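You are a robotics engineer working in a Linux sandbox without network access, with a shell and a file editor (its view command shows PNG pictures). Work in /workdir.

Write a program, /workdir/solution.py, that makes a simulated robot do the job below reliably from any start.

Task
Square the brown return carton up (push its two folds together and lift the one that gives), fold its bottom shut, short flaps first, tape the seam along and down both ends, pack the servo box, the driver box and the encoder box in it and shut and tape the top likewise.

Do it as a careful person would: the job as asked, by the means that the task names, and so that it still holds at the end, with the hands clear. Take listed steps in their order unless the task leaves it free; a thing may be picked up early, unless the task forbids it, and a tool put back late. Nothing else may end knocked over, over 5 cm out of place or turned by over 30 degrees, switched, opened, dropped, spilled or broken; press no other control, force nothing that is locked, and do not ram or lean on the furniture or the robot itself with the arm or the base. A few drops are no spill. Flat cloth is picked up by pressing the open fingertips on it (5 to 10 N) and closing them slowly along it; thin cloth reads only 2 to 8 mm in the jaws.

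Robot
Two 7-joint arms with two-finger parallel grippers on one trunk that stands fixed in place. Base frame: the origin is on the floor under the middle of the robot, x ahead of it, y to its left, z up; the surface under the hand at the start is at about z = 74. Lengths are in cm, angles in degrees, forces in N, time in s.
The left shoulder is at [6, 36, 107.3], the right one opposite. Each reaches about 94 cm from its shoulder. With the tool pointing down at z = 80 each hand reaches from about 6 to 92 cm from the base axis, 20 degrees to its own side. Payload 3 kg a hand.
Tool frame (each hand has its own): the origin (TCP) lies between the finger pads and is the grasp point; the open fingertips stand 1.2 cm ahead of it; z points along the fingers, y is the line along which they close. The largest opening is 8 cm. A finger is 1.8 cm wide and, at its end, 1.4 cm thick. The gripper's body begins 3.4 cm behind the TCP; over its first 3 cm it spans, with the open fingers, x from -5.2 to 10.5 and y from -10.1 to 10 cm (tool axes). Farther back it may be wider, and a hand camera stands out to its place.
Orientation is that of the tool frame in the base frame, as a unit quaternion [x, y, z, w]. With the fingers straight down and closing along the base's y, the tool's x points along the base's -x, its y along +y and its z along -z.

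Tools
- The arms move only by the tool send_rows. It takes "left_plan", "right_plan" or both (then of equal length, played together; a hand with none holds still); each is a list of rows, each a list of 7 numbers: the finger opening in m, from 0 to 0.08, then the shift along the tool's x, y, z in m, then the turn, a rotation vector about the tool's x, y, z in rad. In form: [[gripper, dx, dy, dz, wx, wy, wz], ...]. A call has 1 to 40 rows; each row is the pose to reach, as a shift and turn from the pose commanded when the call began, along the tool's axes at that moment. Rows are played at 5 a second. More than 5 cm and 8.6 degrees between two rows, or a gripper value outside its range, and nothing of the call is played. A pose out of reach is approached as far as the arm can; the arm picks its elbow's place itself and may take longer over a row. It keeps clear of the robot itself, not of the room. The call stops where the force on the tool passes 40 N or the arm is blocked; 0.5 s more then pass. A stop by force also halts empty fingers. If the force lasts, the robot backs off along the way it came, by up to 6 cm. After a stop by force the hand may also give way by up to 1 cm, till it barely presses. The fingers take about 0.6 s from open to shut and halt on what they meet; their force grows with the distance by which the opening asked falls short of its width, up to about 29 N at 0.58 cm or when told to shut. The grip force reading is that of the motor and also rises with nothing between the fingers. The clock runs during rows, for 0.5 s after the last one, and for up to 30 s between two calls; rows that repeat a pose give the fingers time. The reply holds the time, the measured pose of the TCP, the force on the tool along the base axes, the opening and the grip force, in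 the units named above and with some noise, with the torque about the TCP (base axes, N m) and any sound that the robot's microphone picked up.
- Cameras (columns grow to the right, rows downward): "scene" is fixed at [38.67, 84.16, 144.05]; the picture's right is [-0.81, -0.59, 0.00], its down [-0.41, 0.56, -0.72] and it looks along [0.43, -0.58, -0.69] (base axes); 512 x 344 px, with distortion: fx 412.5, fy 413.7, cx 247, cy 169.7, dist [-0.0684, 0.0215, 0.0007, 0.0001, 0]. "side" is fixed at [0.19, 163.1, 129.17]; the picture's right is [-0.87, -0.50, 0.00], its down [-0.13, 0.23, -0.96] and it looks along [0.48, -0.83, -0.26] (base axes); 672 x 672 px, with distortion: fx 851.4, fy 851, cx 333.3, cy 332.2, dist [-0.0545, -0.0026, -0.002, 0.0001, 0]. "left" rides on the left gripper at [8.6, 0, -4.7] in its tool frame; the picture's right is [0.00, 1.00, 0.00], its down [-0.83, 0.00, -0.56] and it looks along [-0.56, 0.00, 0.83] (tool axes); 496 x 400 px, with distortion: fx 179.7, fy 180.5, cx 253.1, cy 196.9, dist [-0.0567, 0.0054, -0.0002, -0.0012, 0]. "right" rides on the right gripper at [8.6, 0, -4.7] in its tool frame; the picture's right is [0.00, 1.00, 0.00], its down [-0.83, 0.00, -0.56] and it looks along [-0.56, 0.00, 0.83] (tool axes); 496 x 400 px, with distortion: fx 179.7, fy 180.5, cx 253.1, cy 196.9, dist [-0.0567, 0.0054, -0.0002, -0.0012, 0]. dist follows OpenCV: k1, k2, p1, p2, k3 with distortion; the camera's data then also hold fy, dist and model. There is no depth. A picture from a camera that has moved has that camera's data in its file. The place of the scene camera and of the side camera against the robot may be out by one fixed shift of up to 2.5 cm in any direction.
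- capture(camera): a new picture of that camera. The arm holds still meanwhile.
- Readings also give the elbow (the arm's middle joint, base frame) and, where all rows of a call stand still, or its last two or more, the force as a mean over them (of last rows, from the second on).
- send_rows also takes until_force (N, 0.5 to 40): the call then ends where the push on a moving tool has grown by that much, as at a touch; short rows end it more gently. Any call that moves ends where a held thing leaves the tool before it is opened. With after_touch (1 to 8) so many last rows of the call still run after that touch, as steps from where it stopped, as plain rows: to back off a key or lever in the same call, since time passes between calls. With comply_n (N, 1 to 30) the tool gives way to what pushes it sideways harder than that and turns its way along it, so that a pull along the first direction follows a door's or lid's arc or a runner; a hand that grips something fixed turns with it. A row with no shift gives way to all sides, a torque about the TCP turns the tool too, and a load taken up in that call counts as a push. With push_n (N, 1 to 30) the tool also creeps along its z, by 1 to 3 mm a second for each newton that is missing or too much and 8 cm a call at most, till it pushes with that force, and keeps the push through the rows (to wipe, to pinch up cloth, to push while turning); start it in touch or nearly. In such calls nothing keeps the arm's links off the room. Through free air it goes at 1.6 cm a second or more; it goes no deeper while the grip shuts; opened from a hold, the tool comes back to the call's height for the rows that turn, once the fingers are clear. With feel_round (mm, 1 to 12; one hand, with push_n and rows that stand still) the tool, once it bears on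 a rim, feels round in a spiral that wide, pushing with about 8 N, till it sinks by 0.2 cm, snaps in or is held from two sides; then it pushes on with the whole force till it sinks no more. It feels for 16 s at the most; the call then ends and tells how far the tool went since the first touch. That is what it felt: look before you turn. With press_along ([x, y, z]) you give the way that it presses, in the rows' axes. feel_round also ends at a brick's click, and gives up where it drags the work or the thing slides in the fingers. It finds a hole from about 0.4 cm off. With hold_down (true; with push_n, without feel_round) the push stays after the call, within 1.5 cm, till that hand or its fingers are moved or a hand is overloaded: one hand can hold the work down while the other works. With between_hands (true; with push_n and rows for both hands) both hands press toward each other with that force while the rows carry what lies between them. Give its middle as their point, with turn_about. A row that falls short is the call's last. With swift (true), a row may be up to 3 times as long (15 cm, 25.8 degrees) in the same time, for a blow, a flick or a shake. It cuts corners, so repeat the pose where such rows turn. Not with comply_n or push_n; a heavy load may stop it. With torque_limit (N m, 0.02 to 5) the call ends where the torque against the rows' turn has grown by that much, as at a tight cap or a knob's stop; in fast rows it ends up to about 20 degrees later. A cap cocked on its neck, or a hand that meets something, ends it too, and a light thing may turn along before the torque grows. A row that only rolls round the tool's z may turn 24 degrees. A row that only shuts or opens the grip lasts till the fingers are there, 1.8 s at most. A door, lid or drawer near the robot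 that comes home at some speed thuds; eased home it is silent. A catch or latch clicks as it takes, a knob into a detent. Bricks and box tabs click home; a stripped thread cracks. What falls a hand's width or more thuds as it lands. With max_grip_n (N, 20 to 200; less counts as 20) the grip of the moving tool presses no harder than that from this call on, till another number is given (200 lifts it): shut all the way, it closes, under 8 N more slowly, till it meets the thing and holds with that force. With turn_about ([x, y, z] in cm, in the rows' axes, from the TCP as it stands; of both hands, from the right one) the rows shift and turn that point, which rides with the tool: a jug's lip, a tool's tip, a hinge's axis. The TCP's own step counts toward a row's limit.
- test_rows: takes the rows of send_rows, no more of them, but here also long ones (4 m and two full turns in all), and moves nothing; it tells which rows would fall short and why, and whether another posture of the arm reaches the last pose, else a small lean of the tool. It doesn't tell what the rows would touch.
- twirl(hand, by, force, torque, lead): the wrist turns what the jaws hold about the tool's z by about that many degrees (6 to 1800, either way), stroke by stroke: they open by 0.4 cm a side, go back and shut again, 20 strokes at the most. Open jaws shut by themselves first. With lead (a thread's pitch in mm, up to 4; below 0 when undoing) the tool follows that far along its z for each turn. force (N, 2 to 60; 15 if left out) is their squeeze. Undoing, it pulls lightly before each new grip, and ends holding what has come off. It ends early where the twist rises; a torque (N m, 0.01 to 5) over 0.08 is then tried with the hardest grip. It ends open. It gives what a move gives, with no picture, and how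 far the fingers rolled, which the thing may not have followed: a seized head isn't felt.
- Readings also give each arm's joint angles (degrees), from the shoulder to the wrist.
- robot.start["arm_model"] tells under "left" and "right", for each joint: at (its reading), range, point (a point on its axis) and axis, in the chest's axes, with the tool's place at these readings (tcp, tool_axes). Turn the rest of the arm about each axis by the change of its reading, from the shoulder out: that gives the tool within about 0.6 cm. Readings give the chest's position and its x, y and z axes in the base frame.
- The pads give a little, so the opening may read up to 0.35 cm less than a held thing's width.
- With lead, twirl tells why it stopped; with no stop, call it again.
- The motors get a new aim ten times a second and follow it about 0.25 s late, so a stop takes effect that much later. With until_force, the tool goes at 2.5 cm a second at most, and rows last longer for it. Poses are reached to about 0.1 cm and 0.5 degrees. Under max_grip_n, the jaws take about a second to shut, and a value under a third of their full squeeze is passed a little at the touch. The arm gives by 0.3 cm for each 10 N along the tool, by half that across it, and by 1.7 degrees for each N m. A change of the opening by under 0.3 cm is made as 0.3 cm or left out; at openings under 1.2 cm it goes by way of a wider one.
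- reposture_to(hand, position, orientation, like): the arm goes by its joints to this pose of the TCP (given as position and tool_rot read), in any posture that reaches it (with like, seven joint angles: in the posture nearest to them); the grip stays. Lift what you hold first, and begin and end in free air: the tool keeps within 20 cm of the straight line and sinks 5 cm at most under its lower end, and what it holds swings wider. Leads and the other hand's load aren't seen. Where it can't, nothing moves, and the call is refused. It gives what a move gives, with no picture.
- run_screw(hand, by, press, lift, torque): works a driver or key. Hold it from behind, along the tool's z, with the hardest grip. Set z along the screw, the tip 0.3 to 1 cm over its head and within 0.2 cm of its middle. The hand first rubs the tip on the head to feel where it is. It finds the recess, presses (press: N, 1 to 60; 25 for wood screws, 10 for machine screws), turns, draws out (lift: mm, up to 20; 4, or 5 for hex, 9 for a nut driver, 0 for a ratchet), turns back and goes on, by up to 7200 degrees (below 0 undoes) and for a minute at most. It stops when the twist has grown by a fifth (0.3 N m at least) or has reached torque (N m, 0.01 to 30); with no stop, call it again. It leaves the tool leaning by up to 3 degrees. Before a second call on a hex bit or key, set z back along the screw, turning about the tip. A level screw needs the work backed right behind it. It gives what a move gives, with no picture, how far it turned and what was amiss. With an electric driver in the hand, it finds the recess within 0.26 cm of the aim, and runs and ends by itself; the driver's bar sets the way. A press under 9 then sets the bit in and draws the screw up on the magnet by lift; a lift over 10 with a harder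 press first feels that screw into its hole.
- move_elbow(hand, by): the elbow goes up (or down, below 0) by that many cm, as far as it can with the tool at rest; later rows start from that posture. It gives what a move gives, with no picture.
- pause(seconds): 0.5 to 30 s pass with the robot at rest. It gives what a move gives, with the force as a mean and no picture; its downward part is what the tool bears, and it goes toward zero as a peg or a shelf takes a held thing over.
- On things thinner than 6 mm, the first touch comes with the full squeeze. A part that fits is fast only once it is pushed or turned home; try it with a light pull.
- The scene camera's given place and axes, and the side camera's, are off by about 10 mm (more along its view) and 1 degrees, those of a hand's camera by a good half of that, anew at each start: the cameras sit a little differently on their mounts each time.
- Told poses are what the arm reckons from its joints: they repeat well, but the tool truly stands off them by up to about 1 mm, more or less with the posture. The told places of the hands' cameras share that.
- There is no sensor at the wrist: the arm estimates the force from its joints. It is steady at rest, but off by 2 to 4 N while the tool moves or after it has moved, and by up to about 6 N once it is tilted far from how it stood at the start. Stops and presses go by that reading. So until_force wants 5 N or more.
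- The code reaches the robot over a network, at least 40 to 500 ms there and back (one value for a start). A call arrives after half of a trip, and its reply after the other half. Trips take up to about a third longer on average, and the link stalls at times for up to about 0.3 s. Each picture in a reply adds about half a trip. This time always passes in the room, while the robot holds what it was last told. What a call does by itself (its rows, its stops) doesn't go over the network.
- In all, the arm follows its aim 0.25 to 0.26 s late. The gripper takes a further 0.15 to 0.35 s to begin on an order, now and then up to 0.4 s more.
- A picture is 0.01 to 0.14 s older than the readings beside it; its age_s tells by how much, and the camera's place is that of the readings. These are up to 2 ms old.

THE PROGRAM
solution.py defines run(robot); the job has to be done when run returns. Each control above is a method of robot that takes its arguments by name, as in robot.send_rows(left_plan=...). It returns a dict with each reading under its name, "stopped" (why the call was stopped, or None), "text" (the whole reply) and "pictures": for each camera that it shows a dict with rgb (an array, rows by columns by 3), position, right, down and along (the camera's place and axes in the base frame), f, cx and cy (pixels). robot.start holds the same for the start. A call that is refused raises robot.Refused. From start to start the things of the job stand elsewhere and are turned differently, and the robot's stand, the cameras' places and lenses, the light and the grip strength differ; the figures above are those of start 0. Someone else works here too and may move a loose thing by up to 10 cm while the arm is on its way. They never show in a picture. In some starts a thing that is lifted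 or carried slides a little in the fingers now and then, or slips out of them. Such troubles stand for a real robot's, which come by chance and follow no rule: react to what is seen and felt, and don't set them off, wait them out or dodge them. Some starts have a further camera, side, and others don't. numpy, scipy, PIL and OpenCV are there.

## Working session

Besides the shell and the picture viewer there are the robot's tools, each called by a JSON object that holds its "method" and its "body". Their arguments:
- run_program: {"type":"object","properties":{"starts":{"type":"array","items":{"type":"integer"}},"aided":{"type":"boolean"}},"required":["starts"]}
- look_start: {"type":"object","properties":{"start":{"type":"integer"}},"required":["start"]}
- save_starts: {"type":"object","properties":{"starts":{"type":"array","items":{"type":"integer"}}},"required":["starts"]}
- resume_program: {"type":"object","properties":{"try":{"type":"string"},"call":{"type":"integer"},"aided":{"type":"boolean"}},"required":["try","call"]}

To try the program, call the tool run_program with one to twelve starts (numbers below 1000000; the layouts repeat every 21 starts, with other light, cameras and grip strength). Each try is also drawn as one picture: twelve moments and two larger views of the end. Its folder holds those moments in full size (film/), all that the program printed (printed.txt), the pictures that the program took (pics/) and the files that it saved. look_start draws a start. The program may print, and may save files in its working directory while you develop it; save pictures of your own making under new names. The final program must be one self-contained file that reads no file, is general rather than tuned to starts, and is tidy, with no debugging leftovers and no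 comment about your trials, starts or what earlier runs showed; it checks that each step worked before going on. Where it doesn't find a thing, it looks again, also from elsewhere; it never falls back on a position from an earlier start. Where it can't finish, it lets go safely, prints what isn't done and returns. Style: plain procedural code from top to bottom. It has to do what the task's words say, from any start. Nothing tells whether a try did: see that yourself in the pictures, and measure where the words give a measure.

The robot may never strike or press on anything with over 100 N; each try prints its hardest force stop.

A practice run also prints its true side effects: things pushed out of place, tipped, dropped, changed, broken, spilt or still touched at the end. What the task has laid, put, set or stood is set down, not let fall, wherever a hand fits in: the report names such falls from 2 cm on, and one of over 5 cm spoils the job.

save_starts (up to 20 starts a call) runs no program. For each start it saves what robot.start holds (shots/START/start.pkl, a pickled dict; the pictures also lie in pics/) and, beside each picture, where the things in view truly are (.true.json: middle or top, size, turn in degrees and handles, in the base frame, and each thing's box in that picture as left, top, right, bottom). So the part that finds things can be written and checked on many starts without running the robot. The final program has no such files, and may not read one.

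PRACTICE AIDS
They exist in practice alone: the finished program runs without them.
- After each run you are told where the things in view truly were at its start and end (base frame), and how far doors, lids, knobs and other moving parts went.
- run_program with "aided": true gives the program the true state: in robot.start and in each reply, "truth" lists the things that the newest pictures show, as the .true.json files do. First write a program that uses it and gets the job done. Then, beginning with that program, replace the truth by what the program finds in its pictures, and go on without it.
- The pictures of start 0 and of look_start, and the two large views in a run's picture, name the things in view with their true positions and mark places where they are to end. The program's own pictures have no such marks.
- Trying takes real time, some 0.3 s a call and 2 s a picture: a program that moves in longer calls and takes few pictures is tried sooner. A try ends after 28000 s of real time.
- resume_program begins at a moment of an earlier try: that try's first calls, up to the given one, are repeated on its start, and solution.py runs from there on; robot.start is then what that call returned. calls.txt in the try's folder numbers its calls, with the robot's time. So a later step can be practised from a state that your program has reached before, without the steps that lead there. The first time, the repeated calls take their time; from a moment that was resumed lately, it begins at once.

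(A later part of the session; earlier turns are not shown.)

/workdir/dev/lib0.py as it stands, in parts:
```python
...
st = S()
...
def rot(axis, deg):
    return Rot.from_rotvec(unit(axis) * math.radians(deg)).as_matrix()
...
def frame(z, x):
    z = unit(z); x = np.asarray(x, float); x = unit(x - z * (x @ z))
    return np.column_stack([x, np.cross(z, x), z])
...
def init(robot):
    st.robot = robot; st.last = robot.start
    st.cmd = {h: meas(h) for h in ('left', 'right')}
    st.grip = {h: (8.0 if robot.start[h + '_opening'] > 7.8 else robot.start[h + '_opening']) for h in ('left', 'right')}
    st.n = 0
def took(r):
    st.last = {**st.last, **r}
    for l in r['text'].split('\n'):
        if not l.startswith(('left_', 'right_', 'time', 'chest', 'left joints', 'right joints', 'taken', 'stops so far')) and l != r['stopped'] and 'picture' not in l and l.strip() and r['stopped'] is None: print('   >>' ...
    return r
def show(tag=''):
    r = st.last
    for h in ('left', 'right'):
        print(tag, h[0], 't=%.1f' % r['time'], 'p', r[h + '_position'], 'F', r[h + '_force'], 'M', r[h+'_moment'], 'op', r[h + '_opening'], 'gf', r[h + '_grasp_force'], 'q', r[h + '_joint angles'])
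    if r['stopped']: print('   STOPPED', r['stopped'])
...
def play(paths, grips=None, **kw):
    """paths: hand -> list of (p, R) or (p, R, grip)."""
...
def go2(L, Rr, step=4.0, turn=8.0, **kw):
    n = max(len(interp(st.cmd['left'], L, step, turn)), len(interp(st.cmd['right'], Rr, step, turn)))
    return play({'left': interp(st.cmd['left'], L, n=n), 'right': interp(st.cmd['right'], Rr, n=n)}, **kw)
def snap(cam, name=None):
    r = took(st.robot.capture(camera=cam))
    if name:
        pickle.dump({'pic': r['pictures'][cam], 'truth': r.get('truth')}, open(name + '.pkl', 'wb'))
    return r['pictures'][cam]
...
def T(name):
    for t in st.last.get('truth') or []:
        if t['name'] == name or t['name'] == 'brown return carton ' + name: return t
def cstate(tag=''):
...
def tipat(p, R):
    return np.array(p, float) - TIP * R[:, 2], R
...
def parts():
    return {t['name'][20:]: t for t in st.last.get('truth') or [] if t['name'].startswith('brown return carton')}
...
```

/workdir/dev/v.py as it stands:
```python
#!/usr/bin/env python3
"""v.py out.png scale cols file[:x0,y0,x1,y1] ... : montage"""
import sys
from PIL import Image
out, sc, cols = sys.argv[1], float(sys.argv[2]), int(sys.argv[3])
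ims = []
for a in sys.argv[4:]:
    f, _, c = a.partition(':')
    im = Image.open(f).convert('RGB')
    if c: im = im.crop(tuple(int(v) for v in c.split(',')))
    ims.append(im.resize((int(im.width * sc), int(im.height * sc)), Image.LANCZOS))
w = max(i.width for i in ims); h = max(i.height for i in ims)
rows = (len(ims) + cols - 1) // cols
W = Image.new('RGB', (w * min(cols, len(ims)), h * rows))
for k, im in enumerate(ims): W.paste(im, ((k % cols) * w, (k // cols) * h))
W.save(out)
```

{"method": "resume_program", "body": {"try": "016_start6", "call": 39, "aided": true}}

```text
start 6: the program ran to its end; ended at 185 s after 18 calls; force stops 0; side effects: none; picture: runs/020_start6/film.png
truly, at the start (base frame, cm): brown return carton middle [73.8, 34.0, 74.2], turned -99.0 degrees; servo box middle [65.6, 67.5, 76.1], turned 174.0 degrees; brown return carton inside top [69.9, 34.6, 81.3], turned -99.0 degrees; driver box middle [84.7, 67.3, 75.5], turned -116.0 degrees; encoder box middle [74.3, -18.6, 75.7], turned 60.0 degrees; brown return carton right bottom flap middle [63.5, 18.5, 74.4], turned to -0.0 degrees (shut 90.0, open 0.0); brown return carton back bottom flap middle [63.5, 21.5, 75.1], turned to 0.0 degrees (shut 90.0, open 0.0); brown return carton back wall middle [71.6, 20.2, 75.1], turned to 178.0 degrees (shut 90.0, open 0.0); brown return carton back top flap middle [79.6, 18.9, 75.1], turned to 0.0 degrees (shut 90.0, open 0.0); brown return carton front bottom flap middle [65.8, 35.3, 74.2], turned to 0.0 degrees (shut 90.0, open 0.0); red tape gun middle [82.2, -1.8, 76.9], turned 3.0 degrees; brown return carton left bottom flap middle [66.6, 38.2, 74.8], turned to 0.0 degrees (shut 90.0, open 0.0)
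truly, at the end (base frame, cm): brown return carton middle [61.0, 24.2, 85.6], turned -92.0 degrees; servo box middle [65.6, 67.5, 76.1], turned 174.0 degrees; brown return carton inside top [68.2, 24.0, 89.6], turned -92.0 degrees; driver box middle [84.7, 67.3, 75.5], turned -116.0 degrees; encoder box middle [74.3, -18.6, 75.7], turned 60.0 degrees; brown return carton left bottom flap middle [68.5, 34.2, 93.4], turned to -0.0 degrees (shut 90.0, open 0.0); brown return carton right bottom flap middle [67.9, 13.9, 93.4], turned to -0.0 degrees (shut 90.0, open 0.0); brown return carton left wall middle [68.5, 34.2, 85.6], turned to 90.4 degrees (shut 90.0, open 0.0); brown return carton right wall middle [67.9, 13.9, 85.6], turned to 90.4 degrees (shut 90.0, open 0.0); brown return carton back bottom flap middle [75.4, 23.9, 93.8], turned to 0.0 degrees (shut 90.0, open 0.0); brown return carton front bottom flap middle [61.0, 24.2, 93.8], turned to 0.1 degrees (shut 90.0, open 0.0); brown return carton back wall middle [75.4, 23.9, 85.6], turned to 89.6 degrees (shut 90.0, open 0.0); brown return carton left top flap middle [68.5, 34.2, 77.9], turned to -0.0 degrees (shut 90.0, open 0.0); brown return carton right top flap middle [67.9, 13.9, 77.9], turned to -0.0 degrees (shut 90.0, open 0.0); brown return carton back top flap middle [75.4, 23.9, 77.5], turned to -0.0 degrees (shut 90.0, open 0.0); red tape gun middle [82.2, -1.8, 76.9], turned 3.0 degrees
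truly, parts that move: brown return carton right bottom flap turns from 90 (shut) to 0 (open) degrees: -0 at the start, -0 to -0 on the way, -0 at the end; brown return carton back bottom flap turns from 90 (shut) to 0 (open) degrees: 0 at the start, 0 to 0 on the way, 0 at the end; brown return carton back wall turns from 90 (shut) to 0 (open) degrees: 178 at the start, 89.6 to 178 on the way, 89.6 at the end; brown return carton back top flap turns from 90 (shut) to 0 (open) degrees: 0 at the start, 0 to 0 on the way, -0 at the end; brown return carton front bottom flap turns from 90 (shut) to 0 (open) degrees: 0 at the start, 0 to 0.1 on the way, 0.1 at the end; brown return carton left bottom flap turns from 90 (shut) to 0 (open) degrees: 0 at the start, 0 to 0 on the way, -0 at the end; brown return carton right wall turns from 90 (shut) to 0 (open) degrees: 84 at the start, 84 to 90.4 on the way, 90.4 at the end; brown return carton left wall turns from 90 (shut) to 0 (open) degrees: 84 at the start, 84 to 90.4 on the way, 90.4 at the end
w 10.7 f -0.3 C[67.3, 22.1, 74.2] y-91 t0 lw=84 rw=84 | FL [-0.9, -2.2, -0.8] FR [-2.1, -2.3, 3.0]
w 10.5 f 1.0 C[67.3, 22.1, 74.2] y-91 t0 lw=85 rw=85 | FL [-1.0, -0.5, -0.9] FR [-1.5, -3.2, 3.4]
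w 10.3 f 2.3 C[67.3, 21.3, 74.2] y-91 t0 lw=89 rw=89 | FL [-1.7, 0.7, -0.5] FR [-1.6, -4.7, 5.0]
w 10.1 f 4.5 C[67.3, 21.1, 74.2] y-91 t0 lw=90 rw=90 | FL [-1.2, 3.1, -1.2] FR [-0.8, -6.7, 4.5]
w 9.9 f 8.4 C[67.4, 21.1, 74.2] y-91 t0 lw=90 rw=90 | FL [-0.6, 6.6, -1.4] FR [-2.7, -10.8, 7.1]
turned C[61.1, 24.2, 86.5] y-92 t90 lw=90 rw=90 | FL [-0.7, 7.1, 0.2] FR [-1.3, -11.9, 4.3]
down C[61.1, 24.2, 85.6] y-91 t90 lw=90 rw=90 | FL [-0.5, 7.0, 2.8] FR [-0.8, -12.6, 6.6]
free C[61.0, 24.2, 85.6] y-92 t90 lw=90 rw=90 | FL [-0.9, -3.2, 0.1] FR [-1.1, -2.2, 3.2]
end C[61.0, 24.2, 85.6] y-92 t90 lw=90 rw=90 | FL [-1.3, -3.0, 0.6] FR [-2.9, -1.9, 3.7]
 l t=184.6 p [71.38, 40.58, 99.75] F [-1.3, -3.0, 0.6] M [-0.08, -0.03, 0.11] op 4.0 gf 0.1 q [-50.3, 58.0, 43.2, 76.6, 40.0, 94.0, 106.3]
 r t=184.6 p [70.75, 7.26, 99.78] F [-2.9, -1.9, 3.7] M [-0.17, 0.09, -0.43] op 4.0 gf 0.2 q [4.7, 47.1, 23.1, 82.7, 81.7, 63.5, 98.5]
```

```bash
cd /workdir
tail -4 runs/020_start6/calls.txt
cat > dev/e12.py <<'E'
def run(robot):
    init(robot); snap('side')
    first = True
    for gam, r0, op, hh in [(25, 0, 4, 8)]:
        c = T('brown return carton'); C = np.array(c['centre']); a = rot(Z, c['yaw'] + 180) @ X
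        th = math.radians(T('left wall')['now'])
        G = C - a * hh / math.tan(th); G[2] = 74 + hh; half = 10.37
        g = math.radians(gam); Rm = {h: frame(-sg * a * math.cos(g) - Z * math.sin(g), Z) for h, sg in (('left', 1), ('right', -1))}
        def pose(Gp, w, r):
            return [tipat(Gp + sg * a * (w + 0.9 * math.sin(g)), rot(a, r) @ Rm[h]) for h, sg in (('left', 1), ('right', -1))]
        st.grip['left'] = st.grip['right'] = op
        go2(*pose(G + 14 * Z, half + 4, r0))
        go2(*pose(G, half + 3, r0)); go2(*pose(G, half + 1, r0), step=1)
        for w in (10.3, 10.22, 10.16, 10.1, 10.0, 9.9):
            go2(*pose(G, w, r0), step=0.4); cstate('w %.2f' % w); show()
            for k in range(2): took(robot.pause(seconds=2)); cstate('   ')
            snap('left'); snap('right')
        for k, v in parts().items(): print(k, v)
E
cat dev/lib0.py dev/e12.py > solution.py
```

```text
54 181.7 s capture
55 182.3 s capture
56 183.0 s capture
57 184.6 s pause
```

{"method": "resume_program", "body": {"try": "016_start6", "call": 39, "aided": true}}

```text
start 6: the program ran to its end; ended at 214 s after 34 calls; force stops 0; side effects: pk carton right is still touched; pk carton left is still touched; picture: runs/021_start6/film.png
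truly, at the start (base frame, cm): brown return carton middle [73.8, 34.0, 74.2], turned -99.0 degrees; servo box middle [65.6, 67.5, 76.1], turned 174.0 degrees; brown return carton inside top [69.9, 34.6, 81.3], turned -99.0 degrees; driver box middle [84.7, 67.3, 75.5], turned -116.0 degrees; encoder box middle [74.3, -18.6, 75.7], turned 60.0 degrees; brown return carton right bottom flap middle [63.5, 18.5, 74.4], turned to -0.0 degrees (shut 90.0, open 0.0); brown return carton back bottom flap middle [63.5, 21.5, 75.1], turned to 0.0 degrees (shut 90.0, open 0.0); brown return carton back wall middle [71.6, 20.2, 75.1], turned to 178.0 degrees (shut 90.0, open 0.0); brown return carton back top flap middle [79.6, 18.9, 75.1], turned to 0.0 degrees (shut 90.0, open 0.0); brown return carton front bottom flap middle [65.8, 35.3, 74.2], turned to 0.0 degrees (shut 90.0, open 0.0); red tape gun middle [82.2, -1.8, 76.9], turned 3.0 degrees; brown return carton left bottom flap middle [66.6, 38.2, 74.8], turned to 0.0 degrees (shut 90.0, open 0.0)
truly, at the end (base frame, cm): brown return carton middle [67.3, 22.5, 75.6], turned -91.0 degrees; servo box middle [65.6, 67.5, 76.1], turned 174.0 degrees; driver box middle [84.7, 67.3, 75.5], turned -116.0 degrees; encoder box middle [74.3, -18.6, 75.7], turned 60.0 degrees; brown return carton left wall middle [67.5, 31.3, 81.3], turned to 71.0 degrees (shut 90.0, open 0.0); brown return carton right wall middle [67.1, 11.1, 84.0], turned to 71.0 degrees (shut 90.0, open 0.0); brown return carton left bottom flap middle [59.7, 31.4, 81.3], turned to -0.0 degrees (shut 90.0, open 0.0); brown return carton right bottom flap middle [59.4, 11.3, 84.0], turned to -0.0 degrees (shut 90.0, open 0.0); brown return carton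 left top flap middle [75.2, 31.2, 81.3], turned to -0.0 degrees (shut 90.0, open 0.0); brown return carton right top flap middle [74.9, 11.0, 84.0], turned to -0.0 degrees (shut 90.0, open 0.0); brown return carton back wall middle [67.3, 19.9, 89.7], turned to 109.0 degrees (shut 90.0, open 0.0); brown return carton front bottom flap middle [59.2, 22.6, 75.6], turned to 0.0 degrees (shut 90.0, open 0.0); brown return carton front top flap middle [75.5, 22.3, 75.6], turned to 0.2 degrees (shut 90.0, open 0.0); brown return carton back bottom flap middle [59.1, 20.1, 89.7], turned to 0.0 degrees (shut 90.0, open 0.0); brown return carton back top flap middle [75.4, 19.8, 89.7], turned to 0.0 degrees (shut 90.0, open 0.0); red tape gun middle [82.2, -1.8, 76.9], turned 3.0 degrees
truly, parts that move: brown return carton right bottom flap turns from 90 (shut) to 0 (open) degrees: -0 at the start, -0 to -0 on the way, -0 at the end; brown return carton back bottom flap turns from 90 (shut) to 0 (open) degrees: 0 at the start, 0 to 0 on the way, 0 at the end; brown return carton back wall turns from 90 (shut) to 0 (open) degrees: 178 at the start, 96 to 178 on the way, 109 at the end; brown return carton back top flap turns from 90 (shut) to 0 (open) degrees: 0 at the start, 0 to 0 on the way, 0 at the end; brown return carton front bottom flap turns from 90 (shut) to 0 (open) degrees: 0 at the start, 0 to 0.1 on the way, 0 at the end; brown return carton left bottom flap turns from 90 (shut) to 0 (open) degrees: 0 at the start, 0 to 0 on the way, -0 at the end; brown return carton right wall turns from 90 (shut) to 0 (open) degrees: 84 at the start, 71 to 84 on the way, 71 at the end; brown return carton left wall turns from 90 (shut) to 0 (open) degrees: 84 at the start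, 71 to 84 on the way, 71 at the end
 'brown return carton left wall', 'centre': [67.5, 31.3, 81.3], 'moves': 'turns', 'axis': [-1.0, 0.02, 0.0], 'pivot': [67.4, 29.8, 88.1], 'now': 71.0, 'shut_open': [90.0, 0.0]}
right wall {'name': 'brown return carton right wall', 'centre': [67.1, 11.1, 84.0], 'moves': 'turns', 'axis': [-1.0, 0.02, 0.0], 'pivot': [67.2, 12.6, 77.2], 'now': 71.0, 'shut_open': [90.0, 0.0]}
left bottom flap {'name': 'brown return carton left bottom flap', 'centre': [59.7, 31.4, 81.3], 'handles': [[57.0, 31.0, 83.5]], 'moves': 'turns', 'axis': [0.0, -0.19, 0.98], 'pivot': [63.3, 31.4, 81.3], 'now': -0.0, 'shut_open': [90.0, 0.0]}
right bottom flap {'name': 'brown return carton right bottom flap', 'centre': [59.4, 11.3, 84.0], 'handles': [[56.7, 11.7, 81.8]], 'moves': 'turns', 'axis': [0.0, 0.19, -0.98], 'pivot': [63.0, 11.2, 84.0], 'now': -0.0, 'shut_open': [90.0, 0.0]}
left top flap {'name': 'brown return carton left top flap', 'centre': [75.2, 31.2, 81.3], 'handles': [[77.9, 31.1, 81.3]], 'moves': 'turns', 'axis': [0.0, 0.19, -0.98], 'pivot': [71.6, 31.2, 81.3], 'now': -0.0, 'shut_open': [90.0, 0.0]}
right top flap {'name': 'brown return carton right top flap', 'centre': [74.9, 11.0, 84.0], 'handles': [[77.6, 10.9, 84.0]], 'moves': 'turns', 'axis': [0.0, -0.19, 0.98], 'pivot': [71.3, 11.1, 84.0], 'now': -0.0, 'shut_open': [90.0, 0.0]}
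back wall {'name': 'brown return carton back wall', 'centre': [67.3, 19.9, 89.7], 'moves': 'turns', 'axis': [-1.0, 0.02, 0.0], 'pivot': [67.1, 10.0, 90.9], 'now': 109.0, 'shut_open': [90.0, 0.0]}
front bottom flap {'name': 'brown return carton front bottom flap', 'centre': [59.2, 22.6, 75.6], 'handles': [[56.5, 25.9, 75.1]], 'moves': 'turns', 'axis': [0.02, 0.99, -0.14], 'pivot': [62.8, 22.6, 75.6], 'now': 0.0, 'shut_open': [90.0, 0.0]}
front top flap {'name': 'brown return carton front top flap', 'centre': [75.5, 22.3, 75.6], 'handles': [[78.2, 22.3, 75.6]], 'moves': 'turns', 'axis': [-0.02, -0.99, 0.14], 'pivot': [71.9, 22.4, 75.6], 'now': 0.2, 'shut_open': [90.0, 0.0]}
back bottom flap {'name': 'brown return carton back bottom flap', 'centre': [59.1, 20.1, 89.7], 'handles': [[56.4, 16.9, 90.2]], 'moves': 'turns', 'axis': [-0.02, -0.99, 0.14], 'pivot': [62.7, 20.0, 89.7], 'now': 0.0, 'shut_open': [90.0, 0.0]}
back top flap {'name': 'brown return carton back top flap', 'centre': [75.4, 19.8, 89.7], 'handles': [[78.1, 19.7, 89.7]], 'moves': 'turns', 'axis': [0.02, 0.99, -0.14], 'pivot': [71.8, 19.8, 89.7], 'now': 0.0, 'shut_open': [90.0, 0.0]}
```

```bash
cd /workdir; d=$(ls -d runs/* | tail -1); cut -c1-170 $d/printed.txt | head -32; python3 dev/v.py view/a.png 1 4 $(ls $d/pics/*left.png | sed -n '1p;3p;4p;6p') $(ls $d/pics/*right.png | sed -n '1p;3p;4p;6p')
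```

```text
w 10.30 C[67.3, 22.1, 74.2] y-91 t0 lw=84 rw=84 | FL [-0.8, -1.3, 0.1] FR [-4.0, -4.2, 2.1]
 l t=165.7 p [67.42, 32.93, 82.54] F [-0.8, -1.3, 0.1] M [0.09, 0.0, 0.14] op 4.0 gf 0.0 q [-54.0, 61.0, 49.2, 101.3, 23.5, 56.1, 56.4]
 r t=165.7 p [67.04, 9.29, 82.56] F [-4.0, -4.2, 2.1] M [0.19, -0.23, -0.6] op 4.0 gf 0.1 q [13.0, 54.6, 20.7, 86.2, 79.4, 41.6, 48.0]
    C[67.3, 22.1, 74.2] y-91 t0 lw=84 rw=84 | FL [-0.7, -0.7, 0.3] FR [-4.0, -4.6, 2.0]
    C[67.3, 22.1, 74.2] y-91 t0 lw=84 rw=84 | FL [-0.7, -0.7, 0.3] FR [-4.1, -4.7, 2.1]
w 10.22 C[67.3, 22.1, 74.2] y-91 t0 lw=84 rw=84 | FL [-0.8, -0.4, 0.3] FR [-4.0, -5.1, 2.0]
 l t=174.0 p [67.4, 32.91, 82.56] F [-0.8, -0.4, 0.3] M [0.08, 0.0, 0.13] op 4.0 gf 0.0 q [-54.0, 61.0, 49.2, 101.4, 23.5, 56.1, 56.4]
 r t=174.0 p [67.03, 9.28, 82.56] F [-4.0, -5.1, 2.0] M [0.21, -0.22, -0.59] op 4.0 gf 0.1 q [13.0, 54.5, 20.7, 86.3, 79.5, 41.6, 48.0]
    C[67.3, 22.1, 74.2] y-91 t0 lw=84 rw=84 | FL [-0.8, 0.1, 0.3] FR [-4.0, -5.3, 2.1]
    C[67.3, 22.1, 74.2] y-91 t0 lw=84 rw=84 | FL [-0.7, 0.0, 0.2] FR [-4.1, -5.4, 2.1]
w 10.16 C[67.3, 22.1, 74.2] y-91 t0 lw=84 rw=84 | FL [-0.6, 0.7, 0.3] FR [-4.1, -6.0, 1.8]
 l t=182.2 p [67.41, 32.95, 82.57] F [-0.6, 0.7, 0.3] M [0.05, 0.01, 0.1] op 4.0 gf 0.1 q [-54.1, 61.0, 49.2, 101.4, 23.5, 56.1, 56.4]
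 r t=182.2 p [67.06, 9.34, 82.55] F [-4.1, -6.0, 1.8] M [0.15, -0.16, -0.63] op 4.0 gf 0.0 q [13.0, 54.6, 20.7, 86.2, 79.5, 41.5, 48.0]
    C[67.3, 22.1, 74.2] y-91 t0 lw=84 rw=84 | FL [-0.7, 0.7, 0.4] FR [-4.0, -6.0, 1.8]
    C[67.3, 22.1, 74.2] y-91 t0 lw=84 rw=84 | FL [-0.7, 0.7, 0.4] FR [-4.1, -6.0, 1.7]
w 10.10 C[67.3, 22.1, 74.9] y-91 t4 lw=78 rw=78 | FL [-0.9, -0.9, 0.2] FR [-3.9, -4.8, 1.6]
 l t=190.5 p [67.41, 32.79, 82.58] F [-0.9, -0.9, 0.2] M [0.1, 0.12, 0.19] op 4.0 gf 0.1 q [-54.0, 60.9, 49.3, 101.5, 23.6, 55.9, 56.4]
 r t=190.5 p [67.05, 9.41, 82.58] F [-3.9, -4.8, 1.6] M [0.16, -0.17, -0.64] op 4.0 gf 0.0 q [13.1, 54.6, 20.7, 86.1, 79.5, 41.5, 48.1]
    C[67.3, 22.3, 75.0] y-91 t5 lw=76 rw=76 | FL [-0.8, -1.3, 0.2] FR [-3.9, -4.5, 1.6]
    C[67.3, 22.3, 75.0] y-91 t5 lw=76 rw=76 | FL [-0.8, -1.3, 0.3] FR [-3.9, -4.4, 1.6]
w 10.00 C[67.3, 22.4, 75.3] y-91 t7 lw=74 rw=74 | FL [-0.6, -1.6, 0.0] FR [-3.9, -4.2, 1.7]
 l t=198.8 p [67.4, 32.67, 82.6] F [-0.6, -1.6, 0.0] M [-0.01, 0.05, 0.17] op 4.0 gf 0.0 q [-53.9, 60.9, 49.4, 101.6, 23.7, 55.8, 56.4]
 r t=198.8 p [67.05, 9.56, 82.56] F [-3.9, -4.2, 1.7] M [0.14, -0.15, -0.63] op 4.0 gf 0.2 q [13.2, 54.8, 20.8, 85.9, 79.4, 41.5, 48.2]
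    C[67.3, 22.4, 75.3] y-91 t6 lw=74 rw=74 | FL [-0.6, -1.9, 0.0] FR [-3.8, -4.1, 1.6]
    C[67.3, 22.4, 75.3] y-91 t6 lw=74 rw=74 | FL [-0.5, -1.6, 0.0] FR [-3.8, -4.1, 1.7]
w 9.90 C[67.3, 22.5, 75.6] y-91 t8 lw=71 rw=71 | FL [-0.6, -1.9, 0.2] FR [-3.5, -4.2, 2.0]
 l t=207.0 p [67.38, 32.57, 82.61] F [-0.6, -1.9, 0.2] M [0.08, 0.09, 0.07] op 4.0 gf 0.1 q [-53.9, 60.9, 49.4, 101.7, 23.7, 55.7, 56.4]
 r t=207.0 p [67.05, 9.64, 82.57] F [-3.5, -4.2, 2.0] M [0.16, -0.17, -0.61] op 4.0 gf 0.1 q [13.3, 54.8, 20.8, 85.8, 79.4, 41.4, 48.3]
    C[67.3, 22.5, 75.6] y-91 t8 lw=71 rw=71 | FL [-0.6, -2.1, 0.2] FR [-3.3, -4.3, 2.3]
    C[67.3, 22.5, 75.6] y-91 t8 lw=71 rw=71 | FL [-0.6, -2.1, 0.2] FR [-3.3, -4.2, 2.4]
 {'name': 'brown return carton', 'centre': [67.3, 22.5, 75.6], 'size': [20.0, 9.1, 0.4], 'yaw': -91.0, 'tilt': 8, 'foot_top_z': [74.0, 77.2]}
left wall {'name': 'brown return carton left wall', 'centre': [67.5, 31.3, 81.3], 'moves': 'turns', 'axis': [-1.0, 0.02, 0.0], 'pivot': [67.4, 29.8, 88.1], 'now': 71.0, '
```

View /workdir/view/a.png

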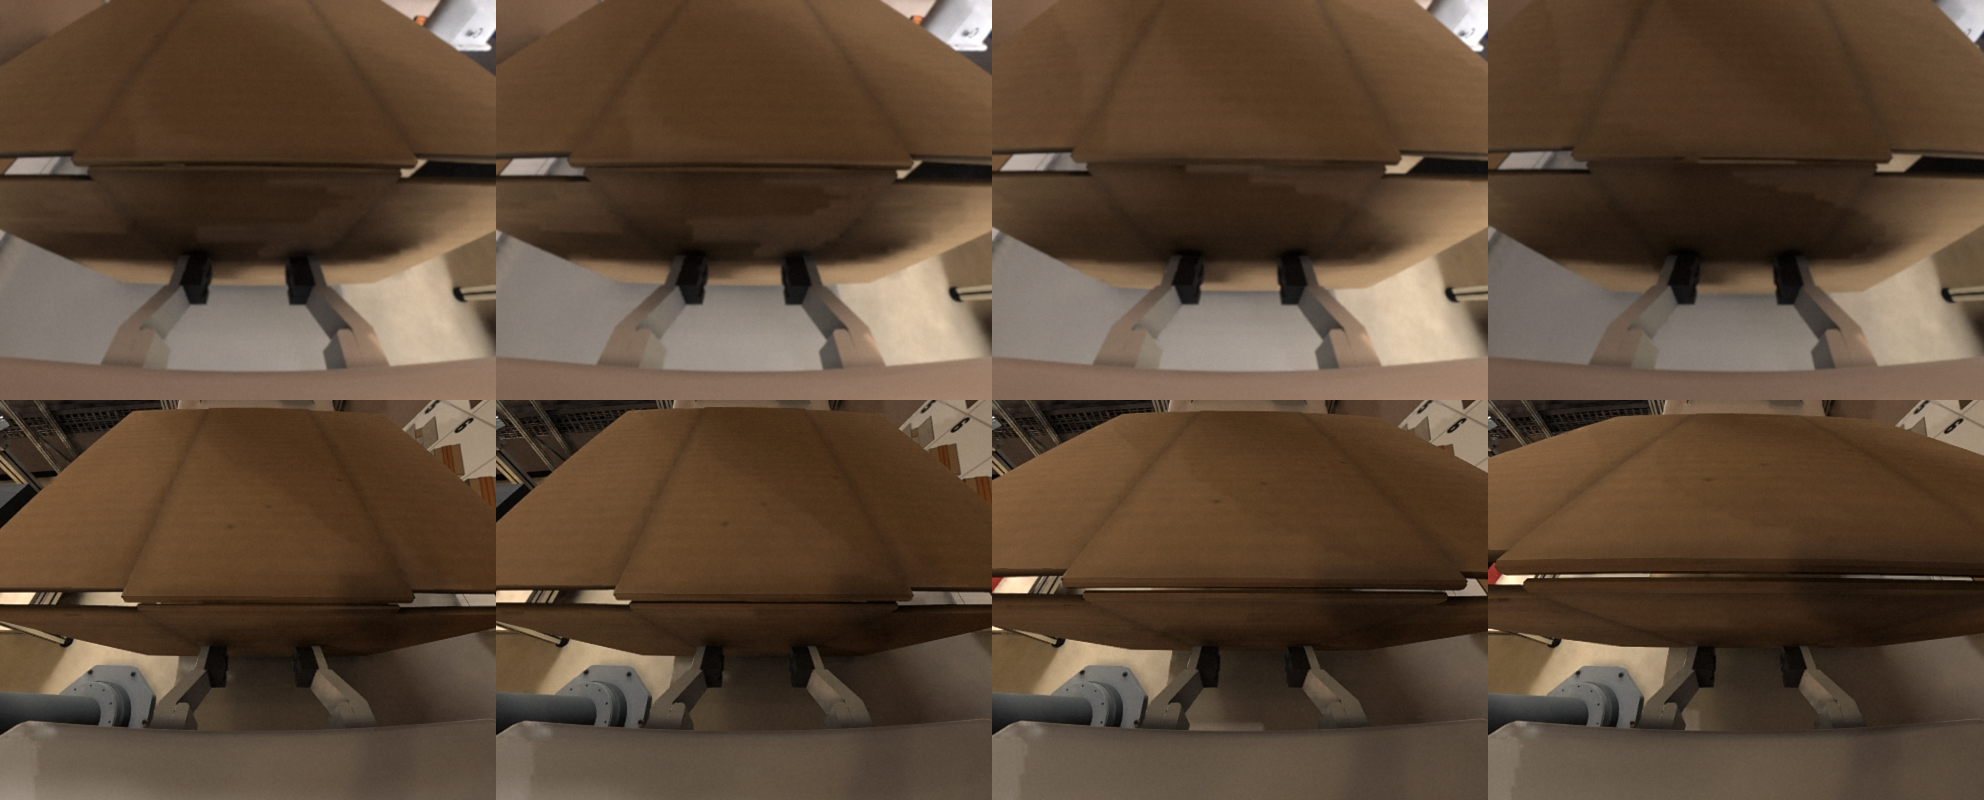

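```bash
cd /workdir; cat >> dev/lib0.py <<'E'
def pusher(H, n, phi, tau, cam, r2=4.4, op=8.0, off=0.0):
    """tool pose whose inner finger lies on a flap hinged at H (outward normal n) folded by phi"""
    t, f = math.radians(tau), math.radians(phi)
    R = frame(-Z * math.cos(t) - n * math.sin(t), cam)
    yi = -n * math.cos(t) + Z * math.sin(t)
    u = -n * math.sin(f) + Z * math.cos(f); m = n * math.cos(f) + Z * math.sin(f)
    if phi < 90 - tau: tip = H + r2 * u + (0.37 + off) * m - yi * (op / 2 + 1.4)
    else: tip = H + (r2 - 1.4) * u + (0.37 + off) * m - yi * op / 2
    return tipat(tip, R)
def play2(P, **kw): return play({'left': [p[0] for p in P], 'right': [p[1] for p in P]}, **kw)
def up(P, d): return [(p + d * Z, R) for p, R in P]
E
cat > dev/e14.py <<'E'
def run(robot):
    init(robot); snap('side'); st.grip['left'] = st.grip['right'] = 8
    M = np.array([68.2, 24.05, 89.95]); a = rot(Z, -2) @ Y; b = np.cross(Z, a)
    def P(phi, off=0): return [pusher(M + 10 * a, a, phi, 20, b, off=off), pusher(M - 10 * a, -a, phi, 20, b, off=off)]
    go2(*up(P(0, 3), 10)); show(); go2(*P(0, 2)); show()
    def sweep(p, q):
        play2([P(f) for f in np.linspace(p, q, int(abs(q - p) / 6) + 2)]); cstate('phi %d' % q); return st.last['stopped']
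    sweep(0, 30); sweep(30, 60); sweep(60, 90); snap('side'); sweep(90, 70); sweep(70, 50); sweep(50, 30)
    sweep(30, 90); sweep(90, 120); sweep(120, 145); snap('side'); show(); sweep(145, 120); sweep(120, 100); sweep(100, 75)
    go2(*up(P(75), 12)); cstate('up'); snap('left'); snap('side')
E
cat dev/lib0.py dev/e14.py > solution.py
```

```text
(no output)
```

{"method": "resume_program", "body": {"try": "020_start6", "call": 57, "aided": true}}

```text
start 6: the program ran to its end; ended at 224 s after 20 calls; force stops 0; side effects: none; picture: runs/022_start6/film.png
truly, at the start (base frame, cm): brown return carton middle [73.8, 34.0, 74.2], turned -99.0 degrees; servo box middle [65.6, 67.5, 76.1], turned 174.0 degrees; brown return carton inside top [69.9, 34.6, 81.3], turned -99.0 degrees; driver box middle [84.7, 67.3, 75.5], turned -116.0 degrees; encoder box middle [74.3, -18.6, 75.7], turned 60.0 degrees; brown return carton right bottom flap middle [63.5, 18.5, 74.4], turned to -0.0 degrees (shut 90.0, open 0.0); brown return carton back bottom flap middle [63.5, 21.5, 75.1], turned to 0.0 degrees (shut 90.0, open 0.0); brown return carton back wall middle [71.6, 20.2, 75.1], turned to 178.0 degrees (shut 90.0, open 0.0); brown return carton back top flap middle [79.6, 18.9, 75.1], turned to 0.0 degrees (shut 90.0, open 0.0); brown return carton front bottom flap middle [65.8, 35.3, 74.2], turned to 0.0 degrees (shut 90.0, open 0.0); red tape gun middle [82.2, -1.8, 76.9], turned 3.0 degrees; brown return carton left bottom flap middle [66.6, 38.2, 74.8], turned to 0.0 degrees (shut 90.0, open 0.0)
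truly, at the end (base frame, cm): brown return carton middle [61.1, 24.6, 85.6], turned -91.0 degrees; servo box middle [65.6, 67.5, 76.1], turned 174.0 degrees; brown return carton inside top [68.3, 24.4, 89.6], turned -91.0 degrees; driver box middle [84.7, 67.3, 75.5], turned -116.0 degrees; encoder box middle [74.3, -18.6, 75.7], turned 60.0 degrees; brown return carton right bottom flap middle [68.3, 17.3, 91.0], turned to 70.5 degrees (shut 90.0, open 0.0); brown return carton left bottom flap middle [68.4, 30.9, 90.9], turned to 72.1 degrees (shut 90.0, open 0.0); brown return carton front bottom flap middle [61.1, 24.6, 93.8], turned to 0.0 degrees (shut 90.0, open 0.0); brown return carton back bottom flap middle [75.5, 23.7, 93.8], turned to 0.0 degrees (shut 90.0, open 0.0); brown return carton left wall middle [68.6, 34.3, 85.6], turned to 87.9 degrees (shut 90.0, open 0.0); brown return carton right wall middle [68.1, 13.9, 85.6], turned to 87.9 degrees (shut 90.0, open 0.0); brown return carton back wall middle [75.5, 23.7, 85.6], turned to 92.1 degrees (shut 90.0, open 0.0); brown return carton left top flap middle [68.6, 34.3, 77.9], turned to -0.0 degrees (shut 90.0, open 0.0); brown return carton right top flap middle [68.0, 13.9, 77.9], turned to -0.0 degrees (shut 90.0, open 0.0); brown return carton front top flap middle [61.2, 24.5, 77.5], turned to 1.0 degrees (shut 90.0, open 0.0); brown return carton back top flap middle [75.5, 23.7, 77.5], turned to 0.1 degrees (shut 90.0, open 0.0)
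truly, parts that move: brown return carton right bottom flap turns from 90 (shut) to 0 (open) degrees: -0 at the start, -0 to 130.6 on the way, 70.5 at the end; brown return carton back bottom flap turns from 90 (shut) to 0 (open) degrees: 0 at the start, 0 to 0 on the way, 0 at the end; brown return carton back wall turns from 90 (shut) to 0 (open) degrees: 178 at the start, 89.6 to 178 on the way, 92.1 at the end; brown return carton back top flap turns from 90 (shut) to 0 (open) degrees: 0 at the start, -0.1 to 0.5 on the way, 0.1 at the end; brown return carton front bottom flap turns from 90 (shut) to 0 (open) degrees: 0 at the start, 0 to 0.1 on the way, 0 at the end; brown return carton left bottom flap turns from 90 (shut) to 0 (open) degrees: 0 at the start, 0 to 132.7 on the way, 72.1 at the end; brown return carton right wall turns from 90 (shut) to 0 (open) degrees: 84 at the start, 84 to 90.4 on the way, 87.9 at the end; brown return carton left wall turns from 90 (shut) to 0 (open) degrees: 84 at the start, 84 to 90.4 on the way, 87.9 at the end
 l t=189.8 p [68.81, 42.89, 103.67] F [-0.5, -0.7, -0.5] M [-0.08, -0.1, 0.01] op 8.0 gf 0.1 q [-63.5, 34.1, 63.1, 99.0, -11.2, 66.7, -2.0]
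 r t=189.8 p [67.48, 5.19, 103.68] F [0.1, -0.8, 1.5] M [0.2, 0.04, -0.08] op 8.0 gf 0.1 q [23.0, 30.7, 9.6, 84.3, 14.4, 55.0, 25.5]
 l t=191.5 p [68.84, 41.88, 93.6] F [0.1, -2.4, 0.0] M [0.09, -0.12, 0.11] op 8.0 gf 0.1 q [-59.1, 40.8, 57.0, 104.5, -16.7, 55.6, -0.6]
 r t=191.5 p [67.56, 6.21, 93.63] F [-2.9, -0.1, 1.3] M [0.13, -0.16, -0.14] op 8.0 gf 0.0 q [23.7, 38.2, 10.1, 87.4, 15.0, 44.7, 23.3]
phi 30 C[61.2, 24.5, 85.6] y-91 t90 lbf=26 lw=88 rbf=24 rw=88 | FL [0.0, 4.1, 0.7] FR [-2.5, -6.7, 4.3]
phi 60 C[61.2, 24.5, 85.6] y-92 t90 lbf=54 lw=89 rbf=52 rw=89 | FL [0.4, 4.6, 0.9] FR [-3.1, -6.1, 5.1]
phi 90 C[61.2, 24.5, 85.6] y-92 t90 lbf=78 lw=89 rbf=75 rw=89 | FL [0.1, 3.0, 3.9] FR [-2.1, -5.3, 9.1]
phi 70 C[61.1, 24.5, 85.6] y-92 t90 lbf=66 lw=89 rbf=64 rw=89 | FL [2.5, -0.2, -0.1] FR [-0.8, -3.5, 3.4]
phi 50 C[61.1, 24.6, 85.7] y-92 t90 lbf=49 lw=89 rbf=46 rw=89 | FL [0.9, -2.1, 0.9] FR [-2.9, -0.9, 2.4]
phi 30 C[61.1, 24.6, 85.6] y-92 t90 lbf=40 lw=88 rbf=39 rw=88 | FL [0.0, -1.9, -1.1] FR [-3.1, -0.4, 0.5]
phi 90 C[61.1, 24.5, 85.6] y-92 t90 lbf=81 lw=89 rbf=78 rw=89 | FL [0.5, 0.3, 4.4] FR [-0.3, -1.4, 8.6]
phi 120 C[61.1, 24.5, 85.6] y-92 t90 lbf=110 lw=89 rbf=106 rw=89 | FL [-0.4, -0.3, 4.4] FR [1.2, 1.0, 7.7]
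phi 145 C[61.0, 24.4, 85.6] y-92 t90 lbf=133 lw=89 rbf=130 rw=89 | FL [0.3, -5.0, 2.3] FR [-0.4, 4.8, 5.1]
 l t=213.4 p [68.61, 35.88, 87.52] F [0.3, -5.0, 2.3] M [0.0, -0.11, 0.16] op 8.0 gf 0.1 q [-51.7, 44.5, 52.5, 108.2, -19.3, 46.3, 4.1]
 r t=213.4 p [67.67, 12.25, 87.59] F [-0.4, 4.8, 5.1] M [0.26, 0.18, -0.13] op 8.0 gf 0.4 q [28.5, 50.1, 9.9, 76.4, 13.0, 42.5, 27.3]
phi 120 C[61.1, 24.4, 85.6] y-92 t90 lbf=113 lw=88 rbf=111 rw=88 | FL [-0.6, -3.8, 0.3] FR [-0.9, -0.9, 3.6]
phi 100 C[61.2, 24.5, 85.6] y-91 t90 lbf=95 lw=88 rbf=91 rw=88 | FL [-1.0, -0.6, 0.2] FR [-0.6, -3.7, 2.3]
phi 75 C[61.1, 24.6, 85.6] y-91 t90 lbf=72 lw=88 rbf=70 rw=88 | FL [0.0, -1.3, -0.4] FR [-3.4, -2.8, 2.0]
up C[61.1, 24.6, 85.6] y-91 t90 lbf=72 lw=88 rbf=70 rw=88 | FL [0.2, -1.2, -1.3] FR [-2.1, 0.0, 2.1]
```

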